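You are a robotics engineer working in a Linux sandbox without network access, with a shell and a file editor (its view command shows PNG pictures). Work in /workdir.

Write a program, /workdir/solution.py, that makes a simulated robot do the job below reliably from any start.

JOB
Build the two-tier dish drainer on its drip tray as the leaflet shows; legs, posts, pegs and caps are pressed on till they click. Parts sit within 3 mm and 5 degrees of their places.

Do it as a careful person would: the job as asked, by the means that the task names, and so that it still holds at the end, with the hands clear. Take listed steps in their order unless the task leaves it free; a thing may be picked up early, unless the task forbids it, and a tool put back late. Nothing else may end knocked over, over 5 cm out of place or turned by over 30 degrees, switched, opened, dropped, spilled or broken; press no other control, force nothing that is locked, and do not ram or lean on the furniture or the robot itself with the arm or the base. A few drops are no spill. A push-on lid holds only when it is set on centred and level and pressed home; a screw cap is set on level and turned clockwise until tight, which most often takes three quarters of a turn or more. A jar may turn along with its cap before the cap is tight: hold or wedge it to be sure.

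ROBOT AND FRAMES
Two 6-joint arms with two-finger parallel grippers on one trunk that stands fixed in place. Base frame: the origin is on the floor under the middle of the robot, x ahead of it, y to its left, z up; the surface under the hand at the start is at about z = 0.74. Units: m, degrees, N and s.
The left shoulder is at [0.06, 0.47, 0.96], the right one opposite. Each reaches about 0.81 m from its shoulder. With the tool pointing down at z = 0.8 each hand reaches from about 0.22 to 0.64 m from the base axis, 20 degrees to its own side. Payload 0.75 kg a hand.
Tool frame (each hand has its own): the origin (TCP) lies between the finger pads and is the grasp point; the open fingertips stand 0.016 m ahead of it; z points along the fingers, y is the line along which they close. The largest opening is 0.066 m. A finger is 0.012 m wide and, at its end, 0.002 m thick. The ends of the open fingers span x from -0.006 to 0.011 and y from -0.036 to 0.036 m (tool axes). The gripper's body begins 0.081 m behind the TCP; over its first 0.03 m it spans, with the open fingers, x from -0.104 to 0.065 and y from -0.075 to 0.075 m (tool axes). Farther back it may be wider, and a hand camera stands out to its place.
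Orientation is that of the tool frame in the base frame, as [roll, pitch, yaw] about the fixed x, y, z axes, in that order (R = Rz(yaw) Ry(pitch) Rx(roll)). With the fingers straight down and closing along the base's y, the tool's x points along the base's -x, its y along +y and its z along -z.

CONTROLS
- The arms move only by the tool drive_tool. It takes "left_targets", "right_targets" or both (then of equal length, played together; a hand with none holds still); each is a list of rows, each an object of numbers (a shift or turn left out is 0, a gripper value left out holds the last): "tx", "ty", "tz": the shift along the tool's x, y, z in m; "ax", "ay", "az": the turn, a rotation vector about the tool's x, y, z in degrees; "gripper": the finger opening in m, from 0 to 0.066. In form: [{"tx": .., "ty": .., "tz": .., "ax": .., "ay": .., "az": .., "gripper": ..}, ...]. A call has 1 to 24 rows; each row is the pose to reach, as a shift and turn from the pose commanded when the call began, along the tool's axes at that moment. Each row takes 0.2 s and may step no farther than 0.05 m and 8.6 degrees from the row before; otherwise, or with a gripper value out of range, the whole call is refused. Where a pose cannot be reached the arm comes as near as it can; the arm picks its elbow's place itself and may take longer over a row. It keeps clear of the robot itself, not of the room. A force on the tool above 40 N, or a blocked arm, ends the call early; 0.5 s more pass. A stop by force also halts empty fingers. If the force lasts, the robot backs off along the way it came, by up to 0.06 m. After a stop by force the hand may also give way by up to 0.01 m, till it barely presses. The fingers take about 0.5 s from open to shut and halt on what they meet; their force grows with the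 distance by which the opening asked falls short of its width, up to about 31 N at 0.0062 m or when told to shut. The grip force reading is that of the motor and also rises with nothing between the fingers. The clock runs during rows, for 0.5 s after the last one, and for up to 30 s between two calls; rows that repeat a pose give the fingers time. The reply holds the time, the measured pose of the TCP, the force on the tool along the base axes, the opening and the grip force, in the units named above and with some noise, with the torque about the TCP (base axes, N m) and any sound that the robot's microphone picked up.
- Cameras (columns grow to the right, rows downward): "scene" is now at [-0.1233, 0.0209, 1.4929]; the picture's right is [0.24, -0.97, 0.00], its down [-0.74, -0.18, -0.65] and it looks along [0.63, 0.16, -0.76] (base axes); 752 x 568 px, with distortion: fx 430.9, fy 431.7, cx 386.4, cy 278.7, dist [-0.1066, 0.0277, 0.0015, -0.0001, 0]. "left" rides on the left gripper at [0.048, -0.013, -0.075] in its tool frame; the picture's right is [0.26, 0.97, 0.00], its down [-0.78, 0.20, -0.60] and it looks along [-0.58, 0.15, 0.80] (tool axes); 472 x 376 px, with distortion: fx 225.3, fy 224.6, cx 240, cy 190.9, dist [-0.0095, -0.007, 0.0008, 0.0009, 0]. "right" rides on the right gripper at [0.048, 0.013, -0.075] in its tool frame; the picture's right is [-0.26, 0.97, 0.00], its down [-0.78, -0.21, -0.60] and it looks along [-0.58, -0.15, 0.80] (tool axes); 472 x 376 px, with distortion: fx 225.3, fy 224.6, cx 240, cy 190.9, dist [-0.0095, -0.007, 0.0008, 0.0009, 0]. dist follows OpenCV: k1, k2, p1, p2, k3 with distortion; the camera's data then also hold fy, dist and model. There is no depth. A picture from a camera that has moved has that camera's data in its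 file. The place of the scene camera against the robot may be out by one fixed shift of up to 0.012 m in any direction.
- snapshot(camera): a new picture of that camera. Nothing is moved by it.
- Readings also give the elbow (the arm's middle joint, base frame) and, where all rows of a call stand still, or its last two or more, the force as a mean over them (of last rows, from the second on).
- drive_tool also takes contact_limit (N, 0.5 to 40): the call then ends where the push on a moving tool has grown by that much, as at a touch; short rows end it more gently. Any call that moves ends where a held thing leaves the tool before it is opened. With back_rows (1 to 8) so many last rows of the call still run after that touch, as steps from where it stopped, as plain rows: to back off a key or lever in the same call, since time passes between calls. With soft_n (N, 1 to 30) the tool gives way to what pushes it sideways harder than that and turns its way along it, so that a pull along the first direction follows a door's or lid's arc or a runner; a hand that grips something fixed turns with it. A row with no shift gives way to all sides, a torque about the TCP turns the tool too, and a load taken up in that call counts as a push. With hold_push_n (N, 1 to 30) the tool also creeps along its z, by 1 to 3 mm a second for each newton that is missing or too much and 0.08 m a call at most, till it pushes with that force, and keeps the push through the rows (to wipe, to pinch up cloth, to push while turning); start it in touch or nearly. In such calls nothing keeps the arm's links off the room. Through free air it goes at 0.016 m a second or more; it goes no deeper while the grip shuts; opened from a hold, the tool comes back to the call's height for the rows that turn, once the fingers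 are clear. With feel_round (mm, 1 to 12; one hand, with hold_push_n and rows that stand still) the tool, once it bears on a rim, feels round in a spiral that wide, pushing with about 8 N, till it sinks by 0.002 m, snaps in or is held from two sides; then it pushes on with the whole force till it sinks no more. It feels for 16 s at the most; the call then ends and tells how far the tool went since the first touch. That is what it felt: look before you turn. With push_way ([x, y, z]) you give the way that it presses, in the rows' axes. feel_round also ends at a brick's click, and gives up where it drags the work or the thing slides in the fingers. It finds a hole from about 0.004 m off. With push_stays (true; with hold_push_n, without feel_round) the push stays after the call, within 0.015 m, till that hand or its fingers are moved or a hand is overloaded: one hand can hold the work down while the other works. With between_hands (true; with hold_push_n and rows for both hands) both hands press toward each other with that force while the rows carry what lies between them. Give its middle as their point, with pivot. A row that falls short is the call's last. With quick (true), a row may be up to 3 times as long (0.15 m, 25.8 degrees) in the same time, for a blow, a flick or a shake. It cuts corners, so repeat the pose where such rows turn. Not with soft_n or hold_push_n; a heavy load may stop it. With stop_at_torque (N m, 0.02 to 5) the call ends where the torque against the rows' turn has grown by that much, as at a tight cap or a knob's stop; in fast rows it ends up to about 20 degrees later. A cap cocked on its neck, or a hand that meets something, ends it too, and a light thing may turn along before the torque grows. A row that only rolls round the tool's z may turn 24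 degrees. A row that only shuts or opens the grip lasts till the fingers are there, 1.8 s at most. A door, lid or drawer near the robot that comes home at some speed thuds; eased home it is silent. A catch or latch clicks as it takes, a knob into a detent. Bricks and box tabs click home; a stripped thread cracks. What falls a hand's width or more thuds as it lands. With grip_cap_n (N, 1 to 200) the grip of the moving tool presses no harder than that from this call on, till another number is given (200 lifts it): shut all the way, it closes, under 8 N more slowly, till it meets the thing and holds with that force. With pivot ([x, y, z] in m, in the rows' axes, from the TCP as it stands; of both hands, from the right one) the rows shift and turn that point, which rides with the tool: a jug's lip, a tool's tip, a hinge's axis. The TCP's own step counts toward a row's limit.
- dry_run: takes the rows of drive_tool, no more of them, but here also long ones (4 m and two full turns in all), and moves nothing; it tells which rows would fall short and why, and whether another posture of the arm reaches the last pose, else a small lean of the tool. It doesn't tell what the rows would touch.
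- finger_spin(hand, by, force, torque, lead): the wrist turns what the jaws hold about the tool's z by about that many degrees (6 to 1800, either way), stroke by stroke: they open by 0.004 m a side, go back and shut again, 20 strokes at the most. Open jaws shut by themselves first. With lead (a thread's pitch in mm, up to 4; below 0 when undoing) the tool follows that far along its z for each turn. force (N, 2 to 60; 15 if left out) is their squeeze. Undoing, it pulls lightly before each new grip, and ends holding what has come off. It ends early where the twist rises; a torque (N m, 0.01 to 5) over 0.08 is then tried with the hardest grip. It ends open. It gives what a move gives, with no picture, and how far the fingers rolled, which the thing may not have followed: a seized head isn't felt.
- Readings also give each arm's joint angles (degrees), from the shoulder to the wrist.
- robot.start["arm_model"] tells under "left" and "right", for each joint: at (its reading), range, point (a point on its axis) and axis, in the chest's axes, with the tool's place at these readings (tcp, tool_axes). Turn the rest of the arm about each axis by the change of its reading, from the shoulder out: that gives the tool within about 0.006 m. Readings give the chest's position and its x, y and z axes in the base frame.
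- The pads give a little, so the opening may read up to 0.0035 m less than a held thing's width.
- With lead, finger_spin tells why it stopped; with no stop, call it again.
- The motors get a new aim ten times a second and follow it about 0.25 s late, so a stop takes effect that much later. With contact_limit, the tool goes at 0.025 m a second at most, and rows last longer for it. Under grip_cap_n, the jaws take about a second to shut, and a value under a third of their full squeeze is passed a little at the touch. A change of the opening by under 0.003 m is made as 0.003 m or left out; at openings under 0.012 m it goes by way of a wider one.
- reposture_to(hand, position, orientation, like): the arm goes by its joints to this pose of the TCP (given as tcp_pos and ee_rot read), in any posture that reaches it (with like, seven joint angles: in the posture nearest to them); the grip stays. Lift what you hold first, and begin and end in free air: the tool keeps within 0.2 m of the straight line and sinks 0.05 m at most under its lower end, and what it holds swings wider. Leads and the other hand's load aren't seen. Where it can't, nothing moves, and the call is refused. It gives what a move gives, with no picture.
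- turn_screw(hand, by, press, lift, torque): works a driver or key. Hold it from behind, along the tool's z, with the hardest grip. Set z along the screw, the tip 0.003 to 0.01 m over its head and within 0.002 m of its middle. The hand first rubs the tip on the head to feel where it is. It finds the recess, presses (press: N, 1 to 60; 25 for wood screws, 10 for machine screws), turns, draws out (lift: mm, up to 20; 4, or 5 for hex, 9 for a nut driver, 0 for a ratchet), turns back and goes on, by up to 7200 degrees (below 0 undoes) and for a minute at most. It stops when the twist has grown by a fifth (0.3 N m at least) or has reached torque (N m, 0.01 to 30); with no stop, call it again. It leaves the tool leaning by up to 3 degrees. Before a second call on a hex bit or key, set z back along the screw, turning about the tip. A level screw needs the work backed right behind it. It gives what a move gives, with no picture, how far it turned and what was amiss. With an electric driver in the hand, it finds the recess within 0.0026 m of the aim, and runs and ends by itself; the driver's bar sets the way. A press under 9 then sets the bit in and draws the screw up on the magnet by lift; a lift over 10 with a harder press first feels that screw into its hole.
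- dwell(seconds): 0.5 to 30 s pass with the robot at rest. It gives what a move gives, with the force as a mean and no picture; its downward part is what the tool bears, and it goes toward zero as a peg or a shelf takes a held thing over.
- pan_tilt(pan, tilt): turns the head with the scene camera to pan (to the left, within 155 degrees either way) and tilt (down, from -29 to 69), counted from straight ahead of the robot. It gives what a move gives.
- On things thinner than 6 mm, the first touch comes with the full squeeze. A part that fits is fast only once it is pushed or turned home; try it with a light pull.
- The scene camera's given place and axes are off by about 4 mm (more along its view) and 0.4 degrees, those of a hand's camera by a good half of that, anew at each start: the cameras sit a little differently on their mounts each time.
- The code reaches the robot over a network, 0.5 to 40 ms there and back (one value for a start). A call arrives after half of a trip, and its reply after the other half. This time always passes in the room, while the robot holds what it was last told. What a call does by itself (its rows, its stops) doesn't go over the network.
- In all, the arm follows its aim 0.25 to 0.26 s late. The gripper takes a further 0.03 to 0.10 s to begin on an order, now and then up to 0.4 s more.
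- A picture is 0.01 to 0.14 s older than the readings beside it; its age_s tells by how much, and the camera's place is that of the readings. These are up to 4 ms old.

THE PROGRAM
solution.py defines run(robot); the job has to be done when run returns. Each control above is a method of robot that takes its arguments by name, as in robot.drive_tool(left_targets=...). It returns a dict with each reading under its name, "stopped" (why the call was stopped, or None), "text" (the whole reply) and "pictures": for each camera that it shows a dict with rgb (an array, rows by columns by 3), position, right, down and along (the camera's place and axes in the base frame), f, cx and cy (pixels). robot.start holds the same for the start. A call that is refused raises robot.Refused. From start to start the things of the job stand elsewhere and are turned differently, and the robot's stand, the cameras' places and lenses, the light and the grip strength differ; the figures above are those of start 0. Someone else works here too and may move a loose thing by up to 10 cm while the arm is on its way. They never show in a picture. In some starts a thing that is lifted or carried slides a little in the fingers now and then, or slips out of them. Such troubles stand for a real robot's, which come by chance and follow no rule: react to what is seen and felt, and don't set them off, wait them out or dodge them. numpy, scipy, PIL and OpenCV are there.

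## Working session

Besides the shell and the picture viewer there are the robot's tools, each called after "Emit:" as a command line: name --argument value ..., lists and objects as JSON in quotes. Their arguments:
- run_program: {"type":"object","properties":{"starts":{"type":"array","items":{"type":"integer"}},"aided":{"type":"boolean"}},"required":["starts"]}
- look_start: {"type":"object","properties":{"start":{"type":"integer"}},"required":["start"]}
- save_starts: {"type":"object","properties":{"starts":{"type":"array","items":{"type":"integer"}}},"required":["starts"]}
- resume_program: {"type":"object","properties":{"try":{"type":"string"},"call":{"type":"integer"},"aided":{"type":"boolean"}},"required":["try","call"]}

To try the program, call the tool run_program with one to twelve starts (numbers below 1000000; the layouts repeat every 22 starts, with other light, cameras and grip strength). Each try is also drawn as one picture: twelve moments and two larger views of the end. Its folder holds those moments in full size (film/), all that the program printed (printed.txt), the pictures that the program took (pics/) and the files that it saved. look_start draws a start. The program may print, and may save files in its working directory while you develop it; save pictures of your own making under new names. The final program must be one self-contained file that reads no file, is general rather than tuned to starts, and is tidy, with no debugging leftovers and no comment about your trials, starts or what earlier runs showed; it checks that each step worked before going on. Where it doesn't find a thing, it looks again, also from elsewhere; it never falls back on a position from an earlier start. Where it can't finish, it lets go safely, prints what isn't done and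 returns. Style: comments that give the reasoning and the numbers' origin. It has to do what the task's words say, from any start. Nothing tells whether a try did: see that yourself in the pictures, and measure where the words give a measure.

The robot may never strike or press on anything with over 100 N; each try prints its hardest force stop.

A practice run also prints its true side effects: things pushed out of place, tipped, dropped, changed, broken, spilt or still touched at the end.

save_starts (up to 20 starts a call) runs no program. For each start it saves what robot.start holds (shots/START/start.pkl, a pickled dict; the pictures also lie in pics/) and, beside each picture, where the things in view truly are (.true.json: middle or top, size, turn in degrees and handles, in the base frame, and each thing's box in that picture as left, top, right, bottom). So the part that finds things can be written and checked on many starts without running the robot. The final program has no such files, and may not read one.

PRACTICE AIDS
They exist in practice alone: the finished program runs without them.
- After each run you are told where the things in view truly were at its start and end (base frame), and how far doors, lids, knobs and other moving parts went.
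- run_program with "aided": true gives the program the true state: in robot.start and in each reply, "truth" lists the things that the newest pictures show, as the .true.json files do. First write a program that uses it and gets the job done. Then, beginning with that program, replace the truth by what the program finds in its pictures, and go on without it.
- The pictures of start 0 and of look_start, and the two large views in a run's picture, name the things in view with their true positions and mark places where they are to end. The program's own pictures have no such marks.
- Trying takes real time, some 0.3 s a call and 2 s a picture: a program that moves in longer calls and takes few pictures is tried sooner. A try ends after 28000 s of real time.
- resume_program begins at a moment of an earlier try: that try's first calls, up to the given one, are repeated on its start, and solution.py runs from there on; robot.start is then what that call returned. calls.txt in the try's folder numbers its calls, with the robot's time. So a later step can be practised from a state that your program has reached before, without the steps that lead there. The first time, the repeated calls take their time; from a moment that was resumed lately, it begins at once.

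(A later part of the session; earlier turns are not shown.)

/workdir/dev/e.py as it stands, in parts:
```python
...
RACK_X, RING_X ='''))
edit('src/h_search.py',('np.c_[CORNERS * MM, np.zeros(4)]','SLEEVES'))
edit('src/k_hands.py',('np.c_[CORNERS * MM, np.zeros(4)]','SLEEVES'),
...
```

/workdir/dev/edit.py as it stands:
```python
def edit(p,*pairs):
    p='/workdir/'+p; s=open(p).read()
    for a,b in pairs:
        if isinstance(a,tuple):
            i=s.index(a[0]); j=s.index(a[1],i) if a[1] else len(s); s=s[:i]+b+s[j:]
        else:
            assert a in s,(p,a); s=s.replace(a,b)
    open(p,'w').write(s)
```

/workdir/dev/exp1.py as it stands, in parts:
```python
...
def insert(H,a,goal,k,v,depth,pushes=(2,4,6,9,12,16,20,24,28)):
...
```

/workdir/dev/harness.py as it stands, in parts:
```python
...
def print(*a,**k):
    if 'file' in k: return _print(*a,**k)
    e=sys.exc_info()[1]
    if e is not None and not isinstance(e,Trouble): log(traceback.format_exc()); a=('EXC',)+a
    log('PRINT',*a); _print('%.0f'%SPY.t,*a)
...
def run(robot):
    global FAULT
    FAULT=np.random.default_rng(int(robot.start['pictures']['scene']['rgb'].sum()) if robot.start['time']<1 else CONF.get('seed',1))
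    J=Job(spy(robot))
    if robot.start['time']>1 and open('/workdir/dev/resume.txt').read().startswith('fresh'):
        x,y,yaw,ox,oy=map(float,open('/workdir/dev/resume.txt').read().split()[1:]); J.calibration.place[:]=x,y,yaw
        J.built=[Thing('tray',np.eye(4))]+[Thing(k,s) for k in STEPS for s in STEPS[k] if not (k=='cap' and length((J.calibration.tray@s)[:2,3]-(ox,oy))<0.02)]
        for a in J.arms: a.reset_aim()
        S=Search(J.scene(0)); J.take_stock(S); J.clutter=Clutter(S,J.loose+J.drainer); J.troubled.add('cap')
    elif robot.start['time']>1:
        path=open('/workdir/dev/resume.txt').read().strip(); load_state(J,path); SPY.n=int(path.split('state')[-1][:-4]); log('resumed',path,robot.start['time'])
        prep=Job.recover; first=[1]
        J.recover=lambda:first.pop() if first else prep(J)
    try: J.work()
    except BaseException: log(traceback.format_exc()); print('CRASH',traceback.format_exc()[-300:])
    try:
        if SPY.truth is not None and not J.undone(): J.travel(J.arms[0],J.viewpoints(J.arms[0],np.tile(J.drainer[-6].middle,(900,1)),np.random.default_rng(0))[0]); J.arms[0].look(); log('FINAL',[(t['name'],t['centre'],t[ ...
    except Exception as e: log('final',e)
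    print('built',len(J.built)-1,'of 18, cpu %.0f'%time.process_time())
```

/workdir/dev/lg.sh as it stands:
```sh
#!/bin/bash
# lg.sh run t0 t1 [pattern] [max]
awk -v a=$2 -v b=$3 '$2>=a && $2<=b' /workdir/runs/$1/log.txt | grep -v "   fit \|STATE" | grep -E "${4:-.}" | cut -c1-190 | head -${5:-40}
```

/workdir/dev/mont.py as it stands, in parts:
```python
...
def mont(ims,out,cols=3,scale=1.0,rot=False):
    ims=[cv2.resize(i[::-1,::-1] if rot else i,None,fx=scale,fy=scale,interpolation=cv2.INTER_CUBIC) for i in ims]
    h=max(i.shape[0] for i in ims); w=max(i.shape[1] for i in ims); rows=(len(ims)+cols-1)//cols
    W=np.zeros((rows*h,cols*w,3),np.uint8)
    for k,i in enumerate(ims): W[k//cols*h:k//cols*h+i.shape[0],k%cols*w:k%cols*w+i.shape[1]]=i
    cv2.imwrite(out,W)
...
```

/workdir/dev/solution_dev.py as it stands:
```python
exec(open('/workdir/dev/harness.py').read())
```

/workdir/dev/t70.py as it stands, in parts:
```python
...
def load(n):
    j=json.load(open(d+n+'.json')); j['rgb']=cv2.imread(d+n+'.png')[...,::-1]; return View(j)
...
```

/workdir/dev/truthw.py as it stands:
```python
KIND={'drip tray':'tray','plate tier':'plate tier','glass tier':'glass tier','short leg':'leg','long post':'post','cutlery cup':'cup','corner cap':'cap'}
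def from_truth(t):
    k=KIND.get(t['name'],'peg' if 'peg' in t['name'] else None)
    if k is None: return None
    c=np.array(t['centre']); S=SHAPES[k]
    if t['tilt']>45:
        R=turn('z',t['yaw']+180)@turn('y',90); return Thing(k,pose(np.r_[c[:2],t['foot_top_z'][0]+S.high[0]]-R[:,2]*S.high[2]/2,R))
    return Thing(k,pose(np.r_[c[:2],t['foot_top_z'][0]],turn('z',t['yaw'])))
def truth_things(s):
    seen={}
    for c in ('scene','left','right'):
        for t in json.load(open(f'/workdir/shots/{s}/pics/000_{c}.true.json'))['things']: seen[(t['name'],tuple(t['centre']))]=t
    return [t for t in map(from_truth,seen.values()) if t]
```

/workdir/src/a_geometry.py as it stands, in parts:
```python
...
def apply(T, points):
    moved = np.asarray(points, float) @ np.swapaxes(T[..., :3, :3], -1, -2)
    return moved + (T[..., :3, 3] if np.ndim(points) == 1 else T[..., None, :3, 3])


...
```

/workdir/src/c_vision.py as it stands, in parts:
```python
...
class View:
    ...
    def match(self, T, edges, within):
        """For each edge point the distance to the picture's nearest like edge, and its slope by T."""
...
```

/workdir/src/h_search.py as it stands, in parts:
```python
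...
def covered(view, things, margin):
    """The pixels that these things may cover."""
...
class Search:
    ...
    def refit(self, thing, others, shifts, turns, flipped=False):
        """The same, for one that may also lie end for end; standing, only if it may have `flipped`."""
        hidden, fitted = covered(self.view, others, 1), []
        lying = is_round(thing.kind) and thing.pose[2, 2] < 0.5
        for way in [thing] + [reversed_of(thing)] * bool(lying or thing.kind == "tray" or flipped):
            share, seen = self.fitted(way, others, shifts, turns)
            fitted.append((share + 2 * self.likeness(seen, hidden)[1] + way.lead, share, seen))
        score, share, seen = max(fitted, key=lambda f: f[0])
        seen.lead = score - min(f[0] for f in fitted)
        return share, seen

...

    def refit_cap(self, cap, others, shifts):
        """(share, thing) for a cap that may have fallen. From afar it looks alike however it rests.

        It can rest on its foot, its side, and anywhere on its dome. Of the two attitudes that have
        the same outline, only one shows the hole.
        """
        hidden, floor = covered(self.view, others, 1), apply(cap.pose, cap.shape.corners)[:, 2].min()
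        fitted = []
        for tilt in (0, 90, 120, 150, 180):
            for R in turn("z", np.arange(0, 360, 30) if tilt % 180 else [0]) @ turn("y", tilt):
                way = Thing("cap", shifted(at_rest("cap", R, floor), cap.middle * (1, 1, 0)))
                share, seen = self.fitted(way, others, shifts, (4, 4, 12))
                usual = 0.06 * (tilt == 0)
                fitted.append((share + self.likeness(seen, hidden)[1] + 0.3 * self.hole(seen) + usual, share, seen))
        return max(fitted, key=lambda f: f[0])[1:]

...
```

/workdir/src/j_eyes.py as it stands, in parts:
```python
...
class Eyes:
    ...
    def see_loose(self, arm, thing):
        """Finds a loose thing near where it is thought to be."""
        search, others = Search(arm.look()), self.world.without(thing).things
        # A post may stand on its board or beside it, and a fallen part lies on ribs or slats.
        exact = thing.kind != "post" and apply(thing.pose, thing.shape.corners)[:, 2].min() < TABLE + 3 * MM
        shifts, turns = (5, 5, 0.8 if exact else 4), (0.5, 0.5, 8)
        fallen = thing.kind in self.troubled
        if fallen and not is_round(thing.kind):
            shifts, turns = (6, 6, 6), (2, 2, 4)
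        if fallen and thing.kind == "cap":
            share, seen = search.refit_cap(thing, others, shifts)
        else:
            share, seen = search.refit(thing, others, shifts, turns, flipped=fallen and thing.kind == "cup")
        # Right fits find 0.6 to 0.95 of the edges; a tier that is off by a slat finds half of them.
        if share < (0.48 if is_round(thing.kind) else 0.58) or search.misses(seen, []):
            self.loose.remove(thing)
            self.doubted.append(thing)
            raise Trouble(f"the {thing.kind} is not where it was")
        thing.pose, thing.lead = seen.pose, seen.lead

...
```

Emit:
resume_program --try "runs/039_start518" --call 923 --aided true

```text
start 518: the program ran to its end; ended at 1963 s after 161 calls; force stops 0; side effects: none; picture: runs/040_start518/film.png
truly, at the start (base frame, m): drip tray middle [0.54, -0.13, 0.751], turned -90.0 degrees; cutlery cup middle [0.648, -0.356, 0.783], turned -133.0 degrees; plate tier middle [0.502, 0.193, 0.761], turned -90.0 degrees; glass tier middle [0.501, -0.583, 0.761], turned -46.0 degrees; short leg middle [0.338, 0.037, 0.75], turned 163.0 degrees; long post middle [0.671, 0.289, 0.801], turned -97.0 degrees; corner cap middle [0.346, -0.283, 0.751], turned 113.0 degrees; short leg middle [0.409, -0.082, 0.75], turned -124.0 degrees; long post middle [0.664, 0.231, 0.801], turned -97.0 degrees; corner cap middle [0.397, 0.015, 0.751], turned 114.0 degrees; short leg middle [0.382, 0.159, 0.75], turned -148.0 degrees; long post middle [0.657, 0.174, 0.801], turned -97.0 degrees; corner cap middle [0.316, -0.139, 0.751], turned -125.0 degrees; short leg middle [0.379, -0.192, 0.75], turned -102.0 degrees; long post middle [0.65, 0.116, 0.801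], turned -97.0 degrees; corner cap middle [0.346, -0.405, 0.751], turned -12.0 degrees
truly, at the end (base frame, m): drip tray middle [0.537, -0.128, 0.751], turned -90.0 degrees; cutlery cup middle [0.538, -0.253, 0.789], turned -97.0 degrees; plate tier middle [0.537, -0.093, 0.801], turned -90.0 degrees; glass tier middle [0.537, -0.093, 0.926], turned 90.0 degrees; short leg middle [0.471, 0.016, 0.771], turned 166.0 degrees; long post middle [0.602, -0.203, 0.864], turned -10.0 degrees; corner cap middle [0.471, 0.017, 0.946], turned -5.0 degrees; short leg middle [0.602, -0.203, 0.771], turned -113.0 degrees; long post middle [0.472, -0.203, 0.864], turned -1.0 degrees; corner cap middle [0.601, 0.018, 0.946], turned -139.0 degrees; long post middle [0.471, 0.017, 0.864], turned -128.0 degrees; corner cap middle [0.473, -0.203, 0.946], turned -114.0 degrees; short leg middle [0.472, -0.204, 0.771], turned 179.0 degrees; long post middle [0.601, 0.017, 0.864], turned -122.0 degrees; corner cap middle [0.603, -0.202, 0.946], turned -62.0 degrees; drying peg middle [0.538, -0.159, 0.945], turned 175.0 degrees
1748 Looking the work over: the left hand has no room
1862 Looking the work over: the cap has slid too far in the fingers to be pressed
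1963 built 18 of 18, cpu 47
```

```bash
cd /workdir && dev/lg.sh 040_start518 1700 2000 "MOVE|loose|load|closed|PRINT|PUT|SEAT|push|TWIST" 60
```

```text
 43 1740.6 ===== MOVE cap [371.2  55.5 750.4] axis [ 0. -0.  1.] left lean 42 at [0, 0, 10] to seat [-145.    65.   195.7]
 45 1747.7  loose [370.9  54.4 751.9] hd -49 lead 0.00 truth- [-0.9 -0.4  1.1] tilt 118
 45 1747.7 PRINT Looking the work over: the left hand has no room
 49 1758.7 ===== MOVE cap [370.9  54.4 751.9] axis [ 0.6 -0.7 -0.5] left lean 128 at [0, 0, 10] to [425, 191, 752][0.5, 0.9, 0.0] > left lean -45 at [0, 0, 10] to seat [-145.    65.   195.7]
 52 1770.2  loose [370.7  53.6 751.5] hd -48 lead 0.00 truth- [-0.7  0.4  1.5] tilt 118
 56 1779.8  closed 22.8 off [-0.2  0.3  0.6 -0.3 -0.1  0. ] q [-56.2  45.4  78.7   9.9  51.4  -9.7]
 58 1781.8  load open 22.8 F 24 truth- [-1.6  0.   1.3] tilt 118
 61 1791.8  load open 22.8 F 24 truth- [ 0.1 -2.3  2.4] tilt 88
 66 1797.7 ===== MOVE cap [428.3 200.5 752. ] axis [0.5 0.9 0. ] left lean -45 at [0, 0, 10] to seat [-145.    65.   195.7]
 69 1806.3  loose [422.9 197.1 749.9] hd 58 lead 0.00 truth- [1.1 1.9 2.1] tilt 90
 71 1811.5  loose [422.3 195.7 748.2] hd 57 lead 0.00 truth- [1.7 3.3 3.8] tilt 90
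 75 1820.7  closed 22.8 off [ 0.1 -0.1  0.1 -0.1 -0.1  0.4] q [-19.   46.9  90.2 -48.4  65.8 134. ]
 77 1822.7  load open 22.8 F 24 truth- [0.8 2.3 1.6] tilt 90
 80 1832.8  load open 22.8 F 24 truth- [-0.6 -0.5  3.1] tilt 3
 80 1832.8  load open 22.8 F 24 truth- [-0.6 -0.6  3.1] tilt 3
 82 1834.7  load open 22.8 F 24 truth- [-1.1 -0.4  2.2] tilt 2
 87 1841.7    push 2 at [ 0.1 -0.6  1.2] axis [0.4 1.1] F [-0.4  1.   1.7] open 22.4
 89 1843.2    push 3 at [1.2 0.9 1. ] axis [0.  0.1] F [-2.5  0.6  8.1] open 22.4
 91 1844.6    push 6 at [1.3 0.5 0.7] axis [0.  0.1] F [-2.8  1.6 12.6] open 22.4
 93 1846.0    push 9 at [1.4 0.1 1.1] axis [-0.   0.9] F [-1.5  1.2 15. ] open 22.4
 95 1847.5    push 12 at [1.3 0.1 0.8] axis [0.  0.9] F [-2.7  1.4 17.1] open 22.4
 97 1848.9    push 16 at [ 1.3 -0.   0.5] axis [0.2 0.8] F [-2.4  1.6 21. ] open 22.4
 99 1850.4    push 20 at [1.4 0.1 0.3] axis [0.  0.7] F [-3.6  2.7 23.9] open 22.4
101 1852.0    push 25 at [1.6 0.3 0. ] axis [0.  0.7] F [-3.2  1.9 30. ] open 22.4
103 1853.7    push 30 at [ 2.   0.7 -0.3] axis [0.  0.5] F [-1.7  1.2 38. ] open 22.4
107 1859.4  load open 22.4 F 24 truth- [-0.7 -0.7  2. ] tilt 6
107 1859.4  load open 22.4 F 24 truth- [-0.6 -0.8  1.8] tilt 6
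109 1861.8  load open 22.4 F 24 truth- [-0.7 -1.4  1.5] tilt 2
109 1861.8 PRINT Looking the work over: the cap has slid too far in the fingers to be pressed
114 1878.6 ===== PUT AWAY cap
115 1878.6  load open 22.4 F 24 truth- [ 0.7 -1.5  3.4] tilt 45
118 1892.1  load open 22.4 F 24 truth- [-0.   1.   1.9] tilt 1
124 1899.5 ===== MOVE cap [480.2 299.6 750.5] axis [0. 0. 1.] left lean 52 at [0, 0, 10] to seat [-145.    65.   195.7]
126 1905.2  loose [480.3 300.  748.8] hd 77 lead 0.00 truth- [-0.3 -1.   2.2] tilt 0
129 1912.6  closed 23.2 off [ 0.3  1.2 -0.7 -0.1  0.1  0. ] q [ -0.4  49.2  91.9 -58.5  69.  138.7]
131 1914.6  load open 23.2 F 23 truth- [0.4 0.3 1.9] tilt 1
134 1922.8  load open 23.2 F 24 truth- [-3.3 -0.3  1.3] tilt 4
134 1922.8  load open 23.2 F 24 truth- [-3.4 -0.1  1.3] tilt 4
136 1924.3  load open 23.2 F 24 truth- [-2.4  0.4  0.7] tilt 3
142 1932.9    push 2 at [ 0.7 -0.3  9.6] axis [0.1 0.7] F [ 1.7 -2.1  3.5] open 23.2
144 1934.3    push 3.5 at [-1.5 -2.   1.6] axis [2.  1.7] F [ 1.6 -1.4  4.5] open 23.2
146 1935.6    push 3 at [-1.4 -2.1  1.6] axis [2.5 1.6] F [-1.2  0.3  5.3] open 23.2
148 1936.8    push 3 at [-1.6 -1.9  1.3] axis [3.9 2.4] F [ 1.2 -0.6  7.6] open 23.2
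149 1938.2    push 6 at [-1.6 -2.1  0.4] axis [3.8 2.3] F [ 2.1 -1.  11.4] open 23.2
153 1942.5  SEAT cap [ 0.4  1.5 -1.1  1.   0.9  0. ] truth- [-1.4 -0.4 -0.2] tilt 0
161 1963.0 PRINT built 18 of 18, cpu 47
```

```bash
cd /workdir && python - <<'E'
import sys; sys.path.insert(0,'dev')
from edit import edit
edit('src/h_search.py',('''    def refit_cap(self, cap, others, shifts):
        """(share, thing) for a cap that may have fallen. From afar it looks alike however it rests.
''','''    def refit_cap(self, cap, others, shifts, floor):
        """(share, thing) for a cap that may have fallen on this floor. From afar it looks alike however it rests.
'''),('''        hidden, floor = covered(self.view, others, 1), apply(cap.pose, cap.shape.corners)[:, 2].min()
        fitted = []
''','''        hidden, fitted = covered(self.view, others, 1), []
'''))
edit('src/j_eyes.py',('''        exact = thing.kind != "post" and apply(thing.pose, thing.shape.corners)[:, 2].min() < TABLE + 3 * MM
''','''        lowest = apply(thing.pose, thing.shape.corners)[:, 2].min()
        exact = thing.kind != "post" and lowest < TABLE + 3 * MM
'''),('search.refit_cap(thing, others, shifts)','search.refit_cap(thing, others, shifts, TABLE if exact else lowest)'))
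E
for r in 506 507 508 510 511 514; do echo $r $(grep -B12 "MOVE cap" runs/038_start$r/log.txt | grep -E "STATE|MOVE cap" | cut -c1-75 | tail -8 | tr '\n' '|'); done; echo '{"drop":{"cap":0.4},"late":2,"seed":1}' > dev/conf.json
```

```text
506 597 991.4 STATE 597|598 991.4 ===== MOVE cap [303.7 99.9 750.5] axis [-0. 0. 1.] left lean |624 1039.1 STATE 624|625 1039.1 ===== MOVE cap [316.7 275.6 750.5] axis [-0. -0. 1.] left lean |650 1084.5 STATE 650|651 1084.5 ===== MOVE cap [316.9 -20.7 750.4] axis [-0. 0. 1.] left lean |676 1122.8 STATE 676|677 1122.8 ===== MOVE cap [263. -27.7 750.4] axis [-0. 0. 1.] left lean |
507 541 926.0 STATE 541|542 926.0 ===== MOVE cap [293.9 43.8 750.5] axis [-0. -0. 1.] left lean |570 982.1 STATE 570|571 982.1 ===== MOVE cap [ 587.8 -360. 750.5] axis [0. 0. 1.] right lean|594 1021.4 STATE 594|595 1021.4 ===== MOVE cap [ 669.6 -132.5 750.5] axis [0. 0. 1.] right lean|615 1056.6 STATE 615|616 1056.6 ===== MOVE cap [ 353.5 -132.7 750.4] axis [-0. 0. 1.] right l|
508 532 917.5 STATE 532|533 917.5 ===== MOVE cap [289.9 30.3 750.4] axis [-0. 0. 1.] left lean |557 963.7 STATE 557|558 963.7 ===== MOVE cap [ 352.4 -168.4 750.4] axis [-0. 0. 1.] right l|582 1005.0 STATE 582|583 1005.0 ===== MOVE cap [269.3 189.9 750.4] axis [-0. -0. 1.] left lean |614 1053.2 STATE 614|615 1053.2 ===== MOVE cap [ 320.9 -122.7 750.4] axis [-0. -0. 1.] right l|
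510 514 921.3 STATE 514|515 921.3 ===== MOVE cap [374.5 -29.9 750.4] axis [-0. 0. 1.] left lean |547 978.9 STATE 547|548 978.9 ===== MOVE cap [ 629.9 -401.3 750.5] axis [0. 0. 1.] right lean|572 1021.5 STATE 572|573 1021.5 ===== MOVE cap [315. 35.1 750.4] axis [-0. 0. 1.] left lean |599 1063.8 STATE 599|600 1063.8 ===== MOVE cap [ 336. -195.7 750.5] axis [-0. 0. 1.] right l|
511 500 856.8 STATE 500|501 856.8 ===== MOVE cap [325.6 70. 750.4] axis [-0. 0. 1.] left lean |531 908.8 STATE 531|532 908.8 ===== MOVE cap [ 315.5 -397.8 750.4] axis [-0. 0. 1.] right l|556 950.9 STATE 556|557 950.9 ===== MOVE cap [288.3 164. 750.4] axis [-0. 0. 1.] left lean |578 987.3 STATE 578|579 987.3 ===== MOVE cap [297.8 14.7 750.5] axis [-0. 0. 1.] right lean|
514 471 820.0 STATE 471|472 820.0 ===== MOVE cap [362.8 142.3 750.4] axis [-0. 0. 1.] left lean |499 869.6 STATE 499|500 869.6 ===== MOVE cap [ 453.1 -134.3 750.5] axis [-0. -0. 1.] right l|525 915.1 STATE 525|526 915.1 ===== MOVE cap [ 279.2 -129.9 750.4] axis [-0. 0. 1.] left le|572 982.8 STATE 572|573 982.8 ===== MOVE cap [ 330.8 -187.8 750.5] axis [-0. 0. 1.] right l|
```

```bash
cd /workdir && python - <<'E'
import sys; sys.path.insert(0,'dev')
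from edit import edit
edit('dev/harness.py',("path=open('/workdir/dev/resume.txt').read().strip();","path=min(open('/workdir/dev/resume.txt').read().split(),key=lambda p:abs(pickle.load(open(p,'rb'))['t']-robot.start['time']));"),
("CONF.get('seed',1))","CONF.get('seed',1)+len(glob.glob('/workdir/runs/*')))"))
E
echo "/workdir/runs/038_start514/state471.pkl /workdir/runs/038_start511/state500.pkl /workdir/runs/038_start510/state514.pkl /workdir/runs/038_start508/state532.pkl" > dev/resume.txt
```

```text
(no output)
```

Emit:
resume_program --try "runs/038_start514" --call 471 --aided true

```text
start 514: the program ran to its end; ended at 1477 s after 356 calls; force stops 0; side effects: none; picture: runs/041_start514/film.png
truly, at the start (base frame, m): drip tray middle [0.513, 0.076, 0.751], turned -91.0 degrees; cutlery cup middle [0.576, -0.351, 0.783], turned -180.0 degrees; plate tier middle [0.44, 0.392, 0.761], turned -90.0 degrees; glass tier middle [0.396, -0.369, 0.761], turned 117.0 degrees; short leg middle [0.368, 0.024, 0.75], turned 4.0 degrees; long post middle [0.568, 0.467, 0.801], turned -83.0 degrees; corner cap middle [0.334, -0.189, 0.751], turned 3.0 degrees; short leg middle [0.3, 0.352, 0.75], turned 54.0 degrees; long post middle [0.575, 0.41, 0.801], turned -83.0 degrees; corner cap middle [0.282, -0.13, 0.751], turned 94.0 degrees; short leg middle [0.292, 0.139, 0.75], turned 94.0 degrees; long post middle [0.582, 0.352, 0.801], turned -83.0 degrees; corner cap middle [0.456, -0.135, 0.751], turned 147.0 degrees; short leg middle [0.317, 0.248, 0.75], turned -51.0 degrees; long post middle [0.589, 0.294, 0.801], turned -83.0 degrees; corner cap middle [0.365, 0.141, 0.751], turned -125.0 degrees
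truly, at the end (base frame, m): drip tray middle [0.509, 0.079, 0.751], turned -91.0 degrees; cutlery cup middle [0.507, -0.046, 0.789], turned -167.0 degrees; plate tier middle [0.511, 0.114, 0.801], turned -91.0 degrees; glass tier middle [0.511, 0.114, 0.926], turned -91.0 degrees; short leg middle [0.577, 0.223, 0.771], turned -142.0 degrees; long post middle [0.578, 0.223, 0.864], turned -94.0 degrees; corner cap middle [0.444, 0.005, 0.947], turned -49.0 degrees; short leg middle [0.447, 0.226, 0.771], turned -161.0 degrees; long post middle [0.573, 0.003, 0.864], turned -49.0 degrees; corner cap middle [0.448, 0.225, 0.946], turned 104.0 degrees; short leg middle [0.573, 0.003, 0.771], turned 109.0 degrees; long post middle [0.448, 0.225, 0.864], turned -112.0 degrees; short leg middle [0.443, 0.006, 0.771], turned 167.0 degrees; long post middle [0.443, 0.005, 0.864], turned -86.0 degrees; corner cap middle [0.578, 0.223, 0.946], turned -143.0 degrees; drying peg middle [0.51, 0.048, 0.945], turned -153.0 degrees
892 Looking the work over: the cap slipped out of the right hand
1036 Looking the work over: the cap slipped out of the right hand
1037 Looking the work over: the right arm stopped: left the tool
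1108 Looking the work over: the right hand has no room
1223 Looking the work over: no cap can be brought to its seat
1319 Looking the work over: no cap can be brought to its seat
1437 Looking the work over: no cap can be brought to its seat
1477 built 17 of 18, cpu 87
```

Emit:
resume_program --try "runs/038_start514" --call 471 --aided true

```text
start 514: the program ran to its end; ended at 1490 s after 284 calls; force stops 0; side effects: none; picture: runs/042_start514/film.png
truly, at the start (base frame, m): drip tray middle [0.513, 0.076, 0.751], turned -91.0 degrees; cutlery cup middle [0.576, -0.351, 0.783], turned -180.0 degrees; plate tier middle [0.44, 0.392, 0.761], turned -90.0 degrees; glass tier middle [0.396, -0.369, 0.761], turned 117.0 degrees; short leg middle [0.368, 0.024, 0.75], turned 4.0 degrees; long post middle [0.568, 0.467, 0.801], turned -83.0 degrees; corner cap middle [0.334, -0.189, 0.751], turned 3.0 degrees; short leg middle [0.3, 0.352, 0.75], turned 54.0 degrees; long post middle [0.575, 0.41, 0.801], turned -83.0 degrees; corner cap middle [0.282, -0.13, 0.751], turned 94.0 degrees; short leg middle [0.292, 0.139, 0.75], turned 94.0 degrees; long post middle [0.582, 0.352, 0.801], turned -83.0 degrees; corner cap middle [0.456, -0.135, 0.751], turned 147.0 degrees; short leg middle [0.317, 0.248, 0.75], turned -51.0 degrees; long post middle [0.589, 0.294, 0.801], turned -83.0 degrees; corner cap middle [0.365, 0.141, 0.751], turned -125.0 degrees
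truly, at the end (base frame, m): drip tray middle [0.509, 0.079, 0.751], turned -91.0 degrees; cutlery cup middle [0.507, -0.045, 0.789], turned -167.0 degrees; plate tier middle [0.51, 0.114, 0.801], turned -91.0 degrees; glass tier middle [0.511, 0.114, 0.926], turned -91.0 degrees; short leg middle [0.577, 0.223, 0.771], turned -142.0 degrees; long post middle [0.578, 0.223, 0.864], turned -94.0 degrees; corner cap middle [0.578, 0.223, 0.946], turned 92.0 degrees; short leg middle [0.447, 0.226, 0.771], turned -160.0 degrees; long post middle [0.573, 0.003, 0.864], turned -49.0 degrees; corner cap middle [0.444, 0.005, 0.946], turned -126.0 degrees; long post middle [0.448, 0.225, 0.864], turned -112.0 degrees; corner cap middle [0.574, 0.003, 0.946], turned 112.0 degrees; short leg middle [0.443, 0.006, 0.771], turned 167.0 degrees; long post middle [0.443, 0.005, 0.864], turned -86.0 degrees; corner cap middle [0.539, 0.145, 0.92], turned -146.0 degrees; drying peg middle [0.51, 0.048, 0.945], turned -153.0 degrees
851 Looking the work over: the cap slipped out of the left hand
868 Looking the work over: the cap is not where it was
885 Looking the work over: the left hand has no room
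931 Looking the work over: the cap slipped out of the left hand
1109 Looking the work over: the left hand has no room
1131 Looking the work over: the left hand has no room
1149 Looking the work over: the right hand has no room
1166 Looking the work over: the right hand has no room
1184 Looking the work over: the right hand has no room
1243 Looking the work over: no cap can be brought to its seat
1278 Looking the work over: the cap is not where it was
1293 Looking the work over: the left hand has no room
1331 Looking the work over: the cap slipped out of the left hand
1347 Looking the work over: the cap is not where it was
1480 Looking the work over: no cap can be brought to its seat
1490 built 17 of 18, cpu 163
```

Emit:
resume_program --try "runs/038_start511" --call 500 --aided true

```text
start 511: the program ran to its end; ended at 1180 s after 179 calls; force stops 0; side effects: none; picture: runs/043_start511/film.png
truly, at the start (base frame, m): drip tray middle [0.491, -0.033, 0.751], turned -94.0 degrees; cutlery cup middle [0.629, -0.325, 0.783], turned 170.0 degrees; plate tier middle [0.407, 0.298, 0.761], turned -85.0 degrees; glass tier middle [0.455, -0.367, 0.761], turned -77.0 degrees; short leg middle [0.585, 0.226, 0.75], turned -122.0 degrees; long post middle [0.651, 0.361, 0.801], turned -91.0 degrees; corner cap middle [0.324, 0.07, 0.751], turned -169.0 degrees; short leg middle [0.304, -0.204, 0.75], turned -62.0 degrees; long post middle [0.65, 0.303, 0.801], turned -91.0 degrees; corner cap middle [0.314, -0.396, 0.751], turned -145.0 degrees; short leg middle [0.283, -0.102, 0.75], turned -76.0 degrees; long post middle [0.649, 0.245, 0.801], turned -91.0 degrees; corner cap middle [0.296, 0.015, 0.751], turned 67.0 degrees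; short leg middle [0.318, -0.039, 0.75], turned 138.0 degrees; long post middle [0.648, 0.187, 0.801], turned -91.0 degrees; corner cap middle [0.287, 0.163, 0.751], turned 36.0 degrees
truly, at the end (base frame, m): drip tray middle [0.488, -0.034, 0.751], turned -93.0 degrees; cutlery cup middle [0.48, -0.159, 0.789], turned -151.0 degrees; plate tier middle [0.491, 0.001, 0.801], turned 86.0 degrees; glass tier middle [0.491, 0.0, 0.926], turned -94.0 degrees; short leg middle [0.562, 0.106, 0.771], turned 159.0 degrees; long post middle [0.549, -0.113, 0.864], turned -90.0 degrees; corner cap middle [0.563, 0.106, 0.946], turned 141.0 degrees; short leg middle [0.432, 0.114, 0.771], turned -143.0 degrees; long post middle [0.433, 0.114, 0.864], turned -136.0 degrees; corner cap middle [0.529, -0.141, 0.757], turned -58.0 degrees; short leg middle [0.419, -0.105, 0.771], turned -174.0 degrees; long post middle [0.419, -0.105, 0.864], turned -101.0 degrees; corner cap middle [0.419, -0.105, 0.946], turned 38.0 degrees; short leg middle [0.549, -0.113, 0.771], turned 178.0 degrees; long post middle [0.563, 0.106, 0.864], turned -111.0 degrees; corner cap middle [0.433, 0.114, 0.946], turned 10.0 degrees
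934 Looking the work over: the cap slipped out of the right hand
1060 Looking the work over: no cap can be brought to its seat
1098 Looking the work over: no cap can be brought to its seat
1134 Looking the work over: no cap can be brought to its seat
1180 built 17 of 18, cpu 46
```

Emit:
resume_program --try "runs/038_start511" --call 500 --aided true

```text
start 511: the program ran to its end; ended at 1322 s after 254 calls; force stops 0; side effects: none; picture: runs/044_start511/film.png
truly, at the start (base frame, m): drip tray middle [0.491, -0.033, 0.751], turned -94.0 degrees; cutlery cup middle [0.629, -0.325, 0.783], turned 170.0 degrees; plate tier middle [0.407, 0.298, 0.761], turned -85.0 degrees; glass tier middle [0.455, -0.367, 0.761], turned -77.0 degrees; short leg middle [0.585, 0.226, 0.75], turned -122.0 degrees; long post middle [0.651, 0.361, 0.801], turned -91.0 degrees; corner cap middle [0.324, 0.07, 0.751], turned -169.0 degrees; short leg middle [0.304, -0.204, 0.75], turned -62.0 degrees; long post middle [0.65, 0.303, 0.801], turned -91.0 degrees; corner cap middle [0.314, -0.396, 0.751], turned -145.0 degrees; short leg middle [0.283, -0.102, 0.75], turned -76.0 degrees; long post middle [0.649, 0.245, 0.801], turned -91.0 degrees; corner cap middle [0.296, 0.015, 0.751], turned 67.0 degrees; short leg middle [0.318, -0.039, 0.75], turned 138.0 degrees; long post middle [0.648, 0.187, 0.801], turned -91.0 degrees; corner cap middle [0.287, 0.163, 0.751], turned 36.0 degrees
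truly, at the end (base frame, m): drip tray middle [0.486, -0.037, 0.751], turned -94.0 degrees; cutlery cup middle [0.457, -0.157, 0.785], turned -162.0 degrees; plate tier middle [0.601, -0.105, 0.798], turned 3.0 degrees; glass tier middle [0.398, -0.376, 0.761], turned -85.0 degrees; short leg middle [0.56, 0.104, 0.771], turned 159.0 degrees; long post middle [0.519, -0.174, 0.891], turned -173.0 degrees; corner cap middle [0.454, -0.261, 0.781], turned 129.0 degrees; short leg middle [0.43, 0.112, 0.771], turned -143.0 degrees; long post middle [0.722, -0.034, 0.823], turned 139.0 degrees; corner cap middle [0.472, -0.481, 0.781], turned -50.0 degrees; short leg middle [0.416, -0.108, 0.771], turned -174.0 degrees; long post middle [0.512, -0.045, 0.891], turned 175.0 degrees; corner cap middle [0.487, -0.446, 0.752], turned 0.0 degrees; long post middle [0.728, -0.164, 0.823], turned 165.0 degrees; corner cap middle [0.324, -0.272, 0.781], turned 19.0 degrees; drying peg middle [0.404, -0.442, 0.78], turned -175.0 degrees
1065 Looking the work over: the cap does not go home
1109 Looking the work over: the cap slipped out of the right hand
1122 Looking the work over: the cap is not where it was
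1136 Looking the work over: the cap is not where it was
1151 Looking the work over: the right hand has no room
1219 Looking the work over: the cap is not where it was
1237 Looking the work over: the cap is not where it was
1253 Looking the work over: the cap is not where it was
1267 Looking the work over: the cap is not where it was
1285 Looking the work over: the right hand has no room
1307 Looking the work over: the cap is not where it was
1322 built 17 of 18, cpu 99
```

```bash
cd /workdir; dev/lg.sh 044_start511 1000 1330 "MOVE|loose|load|closed|PRINT|PUT|SEAT|push|TWIST|INJECT|\[|NOT" 90 | cut -c1-170
```

```text
586 1003.3  loose [296.9  15.  749.6] hd -157 lead 0.00 truth- [-0.9 -0.   1.4] tilt 0
591 1011.7  closed 23.0 off [-0.4 -0.2  0.1 -0.1  0.  -0. ] q [ 63.1  45.8  79.    4.3  43.6 -17.2]
593 1013.7  load open 23.0 F 26 truth- [-0.9  0.4  0.8] tilt 0
596 1020.2  load open 23.0 F 25 truth- [-0.9  0.2 -0.1] tilt 2
596 1020.2  load open 23.0 F 25 truth- [-0.9  0.2 -0.1] tilt 2
598 1021.8  load open 23.0 F 26 truth- [-1.  -0.5  0.4] tilt 1
599 1024.0    start q [45.8 25.2 72.4 -0.2 71.9 -0.6] at [ 0.4  0.5 15.2] axis [ 0.1 -0.1] F [-2.2 -2.8 -0.6] open 23.0
602 1026.7    push 2 at [-0.1  0.7  5.1] axis [ 0.9 -0.9] F [0.7 0.5 0.7] open 23.0
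604 1028.4    push 6 at [ 0.1  0.2 -0.1] axis [ 0.9 -0.9] F [ 0.8  0.4 10.4] open 23.0
606 1029.7    push 9 at [-0.2  0.8 -1.1] axis [ 1.3 -1.2] F [-0.2 -1.  15.3] open 23.0
608 1031.0    push 12 at [-0.6  1.1 -1.2] axis [ 1.4 -1.3] F [ 0.4 -0.8 18. ] open 23.0
610 1032.5    push 16 at [-0.5  1.2 -1.9] axis [ 1.1 -1.2] F [-0.5 -0.7 19.5] open 22.8
612 1034.0    push 20 at [-0.6  1.2 -2. ] axis [ 0.9 -1. ] F [ 0.1 -1.2 28.3] open 22.8
614 1035.4    push 25 at [-0.6  1.4 -2. ] axis [ 1.  -1.2] F [-1.4 -2.  34.1] open 22.8
618 1041.0  load open 22.8 F 26 truth- [-0.3  1.1 -1.5] tilt 7
618 1041.0  load open 22.8 F 26 truth- [-0.3  1.  -1.5] tilt 7
621 1044.7  load open 22.8 F 26 truth- [-0.2  0.1 -0.9] tilt 4
622 1047.0    start q [45.2 23.7 75.5  1.1 68.9 -1.7] at [ 0.6  0.6 16.5] axis [0.1 0. ] F [-2.9 -0.8 -2.1] open 22.8
625 1049.7    push 2 at [1.6 0.6 5.5] axis [ 2.  -1.2] F [-0.3 -1.  -0.5] open 22.8
627 1051.2    push 3 at [1.7 0.5 1.4] axis [ 2.5 -1.6] F [-0.7 -1.1  6. ] open 22.8
629 1052.5    push 3 at [1.4 0.7 1.2] axis [ 2.7 -2. ] F [-1.2 -1.5  9. ] open 22.8
631 1054.0    push 6 at [1.5 0.7 1.4] axis [ 2.7 -2.3] F [-1.6 -1.8 13.4] open 22.8
633 1055.3    push 9 at [1.3 0.9 1.2] axis [ 2.7 -2.6] F [-1.9 -2.1 16.1] open 22.8
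635 1056.7    push 12 at [1.3 1.  1. ] axis [ 2.6 -2.9] F [-1.3 -1.5 20.1] open 22.8
637 1058.2    push 16 at [1.5 0.8 1. ] axis [ 2.5 -3. ] F [-2.3 -0.7 22.8] open 22.8
639 1059.7    push 20 at [1.  1.4 0.8] axis [ 2.4 -3.2] F [-0.9 -2.4 29. ] open 22.8
641 1061.2    push 25 at [1.  1.4 0.7] axis [ 2.4 -3.4] F [-1.4 -0.4 34.9] open 22.8
643 1065.3 PRINT Looking the work over: the cap does not go home
645 1072.4    [drive_tool] None | heard: pop, thud, thud, thud, thud
647 1073.7 ===== PUT AWAY cap
648 1073.7  load open 22.4 F 26 truth- [-3.   1.1 -0.2] tilt 28
650 1082.3  load open 22.4 F 26 truth- [-2.1  0.2  0.4] tilt 28
655 1088.5 ===== MOVE cap [ 529.1 -449.   753. ] axis [0.1 0.2 1. ] right lean 0 at [0, 0, 10] to seat [ 75.  -65.  195.7]
657 1092.3  loose [ 527.1 -450.3  749. ] hd -142 lead 0.00 truth- [-2.1  0.3  2. ] tilt 0
659 1097.7  loose [ 526.8 -450.9  750.1] hd -168 lead 0.00 truth- [-1.8  0.9  0.9] tilt 0
662 1105.0  closed 22.4 off [ 1.3 -0.5  0.8  0.2  0.1  0.3] q [  2.7  39.   92.1   0.2  46.8 -35.9]
664 1107.0  load open 22.4 F 26 truth- [-2.3  1.1  0.5] tilt 1
664 1107.0 INJECT drop at row 2 of 24
665 1108.9    [drive_tool] left the tool | 
665 1108.9 PRINT Looking the work over: the cap slipped out of the right hand
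670 1115.4 ===== MOVE cap [ 487.  -506.4  750.4] axis [-0. -0.  1.] right lean 24 at [0, 0, 10] to seat [ 75.  -65.  195.7]
672 1121.7 PRINT Looking the work over: the cap is not where it was
676 1129.8 ===== MOVE cap [ 487.  -506.4  750.4] axis [-0.  0.  1.] right lean -12 at [0, 0, 10] to seat [ 75.  -65.  195.7]
678 1135.9 PRINT Looking the work over: the cap is not where it was
682 1143.8 ===== MOVE cap [ 639.8 -446.4  750.5] axis [-0.  0.  1.] right lean 38 at [0, 0, 10] to seat [ 75.  -65.  195.7]
684 1151.4  loose [ 636.1 -446.   749.5] hd 35 lead 0.00 truth- [-2.1  2.   1.5] tilt 180
684 1151.4 PRINT Looking the work over: the right hand has no room
688 1161.2 ===== MOVE cap [ 636.1 -446.   749.5] axis [ 0.  0. -1.] right lean -128 at [0, 0, 10] to [480, -439, 752][-0.0, -1.0, 0.0] > right lean -38 at [0, 0, 10] to s
690 1172.1  loose [ 636.  -445.4  750.2] hd -67 lead 0.00 truth- [-2.   1.4  0.8] tilt 180
694 1181.8  closed 23.0 off [ 0.8 -0.8 -0.3 -0.1  0.  -0. ] q [  -9.9   48.8   91.1   88.5   37.1 -126.2]
696 1183.8  load open 23.0 F 26 truth- [-2.7  1.1  1. ] tilt 180
699 1192.5  load open 23.0 F 26 truth- [-0.2 -0.4 -4.9] tilt 95
709 1213.6 ===== MOVE cap [ 488.1 -449.   752. ] axis [-0. -1.  0.] right lean -38 at [0, 0, 10] to seat [ 75.  -65.  195.7]
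711 1219.4 PRINT Looking the work over: the cap is not where it was
715 1229.8 ===== MOVE cap [ 486.8 -278.3  750.4] axis [-0. -0.  1.] right lean 12 at [0, 0, 10] to seat [ 75.  -65.  195.7]
717 1237.2 PRINT Looking the work over: the cap is not where it was
721 1246.8 ===== MOVE cap [ 499.8 -504.4  750.6] axis [0. 0. 1.] right lean -24 at [0, 0, 10] to seat [ 75.  -65.  195.7]
723 1252.8 PRINT Looking the work over: the cap is not where it was
727 1260.6 ===== MOVE cap [ 499.1 -504.1  750.5] axis [0. 0. 1.] right lean 0 at [0, 0, 10] to seat [ 75.  -65.  195.7]
729 1266.6 PRINT Looking the work over: the cap is not where it was
736 1279.6 ===== MOVE cap [ 348.2 -286.9  750.5] axis [0. 0. 1.] right lean 24 at [0, 0, 10] to seat [ 75.  -65.  195.7]
738 1284.9  loose [ 337.1 -296.3  752.6] hd -162 lead 0.00 truth- [-11.1  24.3  28.4] tilt 0
738 1284.9 PRINT Looking the work over: the right hand has no room
745 1298.9 ===== MOVE cap [ 483.8 -276.9  750.5] axis [-0. -0.  1.] right lean 52 at [0, 0, 10] to seat [ 75.  -65.  195.7]
748 1307.4 PRINT Looking the work over: the cap is not where it was
754 1322.0 PRINT built 17 of 18, cpu 99
```

View /workdir/runs/044_start511/film.png

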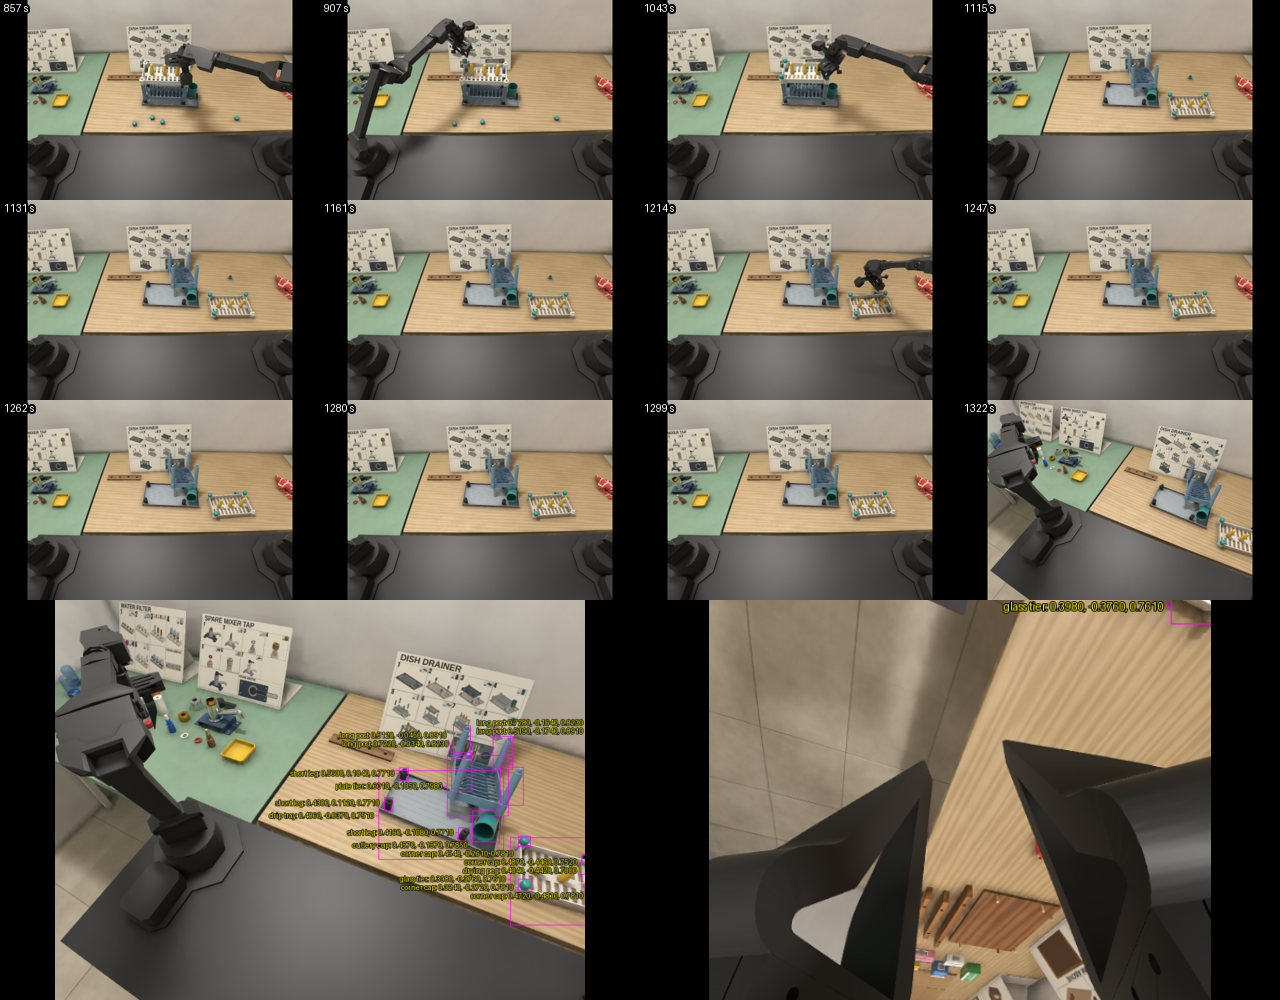

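```bash
cd /workdir && grep -n "def take_in" -A32 src/d_arm.py; grep -n "clicked" src/*.py; dev/lg.sh 044_start511 850 1003 "MOVE|PRINT|INJECT|heard|SEAT" 30 | cut -c1-150; awk '$2>=1020 && $2<=1073' runs/044_start511/log.txt | grep "  fit" | cut -c1-130
```

```text
111:    def take_in(self, reply):
112-        self.reply = reply
113-        self.opening, self.force = reply[self.name + "_opening"], np.array(reply[self.name + "_contact_force"])
114-        # The joints read to 0.1 degrees only; the pose, read to 0.1 mm, refines them.
115-        q = np.delete(reply[self.name + "_joint angles"], 2) * self.mirror
116-        R = Rotation.from_euler("xyz", reply[self.name + "_ee_rot"], degrees=True).as_matrix()
117-        T = chain(q)[2]
118-        off = np.r_[reply[self.name + "_tcp_pos"] - self.shoulder - T[:3, 3],
119-                    Rotation.from_matrix(R @ T[:3, :3].T).as_rotvec()]
120-        weight = np.repeat([1 / (0.15 * MM), 1 / (0.05 * DEG)], 3)
121-        slope = weight[:, None] * jacobian(q) * DEG
122-        self.reading = q + np.linalg.solve(slope.T @ slope + np.eye(6) / 0.1 ** 2, slope.T @ (weight * off))
123-
124-    @property
125-    def q(self):
126-        return self.reading + self.errors[:6]
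127-
128-    @property
129-    def origin(self):
130-        return self.shoulder + self.errors[12:]
131-
132-    @property
133-    def tool(self):
134-        return self.tool_at(self.q)
135-
136-    @property
137-    def eye(self):
138-        """The hand camera in the tool's frame."""
139-        return self.mount @ from_six(self.errors[6:12])
140-
141-    @property
142-    def camera(self):
143-        return self.tool @ self.eye
src/d_arm.py:103:        self.clicked = False
src/d_arm.py:181:            self.clicked |= any(line.startswith("heard") and ("snap" in line or "click" in line)
src/k_hands.py:177:        if not arm.clicked:
src/k_hands.py:185:            height = 0 if arm.clicked else self.height(arm, T)
src/k_hands.py:221:            if arm.clicked if pressed else self.height(arm, T) < 1 * MM:
src/k_hands.py:233:        return arm.clicked or not pressed
src/k_hands.py:238:        arm.clicked = False
src/k_hands.py:244:            if arm.clicked:   # it is home for all that
src/l_job.py:183:        print("The drainer is built: every part was seen on its seat, and all that are pressed on clicked.")
525  902.6    [drive_tool] None | heard: snap
529  906.9  SEAT cap [ 0.1  1.8 -1.7  0.   0.3  0. ] truth- [-0.7  1.2 -0.2] tilt 0
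530  906.9 ===== MOVE cap [ 315.5 -397.8  750.4] axis [-0.  0.  1.] right lean 24 at [0, 0, 10] to seat [ 75.   65.  195.7]
549  942.2    [drive_tool] None | heard: snap
553  946.0  SEAT cap [ 0.   1.7 -2.2  0.3  0.4 -0. ] truth- [-0.5  0.4 -0.2] tilt 0
554  946.0 ===== MOVE cap [288.3 164.  750.4] axis [-0.  0.  1.] left lean 12 at [0, 0, 10] to seat [-145.   -65.   195.7]
577  985.2    [drive_tool] None | heard: snap
581  989.3  SEAT cap [-0.5  0.6 -0.7 -0.2 -0.4  0. ] truth- [-0.7 -0.  -0.2] tilt 0
582  989.3 ===== MOVE cap [297.8  14.7 750.5] axis [-0.  0.  1.] right lean 12 at [0, 0, 10] to seat [ 75.  -65.  195.7]
596 1020.2   fit 37 cap share 0.89 n 57 off [-0.  -0.3  0.3 -0.5  0.1 -0. ] 0.1s
596 1020.2   fit 38 cap share 0.89 n 57 off [-0.  -0.   0.  -0.3  0.  -0. ] 0.1s
596 1020.2   fit 39 cap share 0.64 n 1421 off [ 0.1  0.2 -0.2  0.  -0.1 -0. ] 0.3s
598 1021.8   fit 40 cap share 0.97 n 57 off [-0.1  0.2 -0.1  0.5  0.  -0. ] 0.1s
598 1021.8   fit 41 cap share 0.65 n 1462 off [ 0.4  0.3 -0.2  0.1 -0.1  0.1] 0.3s
602 1026.7   fit 42 cap share 0.85 n 56 off [ 0.1  0.1 -0.1  0.9 -0.3  0. ] 0.1s
604 1028.4   fit 43 cap share 0.94 n 27 off [-0.1  0.2 -0.2  0.5 -0.1  0. ] 0.1s
606 1029.7   fit 44 cap share 0.87 n 27 off [ 0.1  0.2 -0.   0.5 -0.1  0. ] 0.1s
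608 1031.0   fit 45 cap share 0.92 n 28 off [ 0.1  0.3  0.5  0.1 -0.   0. ] 0.1s
610 1032.5   fit 46 cap share 0.91 n 27 off [ 0.2  0.4  1.1 -0.3 -0.  -0. ] 0.1s
612 1034.0   fit 47 cap share 0.88 n 27 off [-0.  -0.2  0.2 -0.3  0.   0. ] 0.1s
614 1035.4   fit 48 cap share 0.90 n 27 off [ 0.   0.   0.1  0.2 -0.1 -0. ] 0.1s
618 1041.0   fit 49 cap share 0.84 n 53 off [-0.6 -1.6  1.9 -1.6 -0.1  0. ] 0.1s
618 1041.0   fit 50 cap share 0.85 n 53 off [-0.  -0.1 -0.  -0.8 -0.2  0. ] 0.1s
618 1041.0   fit 51 cap share 0.52 n 1421 off [ 1.  -0.4  0.7  0.   0.2 -0.1] 0.3s
621 1044.7   fit 52 cap share 0.88 n 53 off [ 0.1  0.3 -0.5 -0.3  0.1  0. ] 0.1s
621 1044.7   fit 53 cap share 0.55 n 1476 off [ 1.5 -0.6 -0.4  0.3  0.2  0.1] 0.3s
625 1049.7   fit 54 cap share 0.92 n 54 off [ 0.1  0.2  0.   2.6 -0.1 -0. ] 0.1s
627 1051.2   fit 55 cap share 0.88 n 45 off [ 0.1 -0.   0.2  0.8 -0.1 -0. ] 0.1s
629 1052.5   fit 56 cap share 0.87 n 45 off [-0.   0.1 -0.2  0.3 -0.2 -0. ] 0.1s
631 1054.0   fit 57 cap share 0.86 n 43 off [ 0.1 -0.1  0.2  0.1 -0.2  0. ] 0.1s
633 1055.3   fit 58 cap share 0.86 n 42 off [-0.   0.1 -0.1  0.1 -0.3 -0. ] 0.1s
635 1056.7   fit 59 cap share 0.87 n 42 off [ 0.   0.  -0.  -0.1 -0.3 -0. ] 0.1s
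637 1058.2   fit 60 cap share 0.88 n 43 off [-0.  -0.   0.   0.1 -0.2 -0. ] 0.1s
639 1059.7   fit 61 cap share 0.89 n 38 off [ 0.1  0.3 -0.1 -0.1 -0.2  0. ] 0.1s
641 1061.2   fit 62 cap share 0.91 n 39 off [-0.  -0.   0.1  0.1 -0.2 -0. ] 0.1s
```

```bash
cd /workdir && python - <<'E'
import re,cv2,sys
sys.path.insert(0,'dev'); from mont import mont
L=[l for l in open('runs/044_start511/log.txt') if re.match(r' *\d+ +[\d.]+ +fit \d+ ',l) and 1021<float(l.split()[1])<1066]
seen={}
for l in L: seen.setdefault(l.split()[0],l.split()[3])
ks=list(seen); print(ks); pick=[k for k in ks if int(k) in (598,602,604,606,614,618,621,625,641)]
ims=[]
for k in pick:
    im=cv2.imread('runs/044_start511/fit%03d.jpg'%int(seen[k]))[::-1,::-1][150:650,200:750].copy(); cv2.putText(im,k,(5,25),0,.9,(0,255,255),2); ims.append(im)
mont(ims,'/tmp/a.png',3,0.9)
E
```

```text
['598', '602', '604', '606', '608', '610', '612', '614', '618', '621', '625', '627', '629', '631', '633', '635', '637', '639', '641']
```

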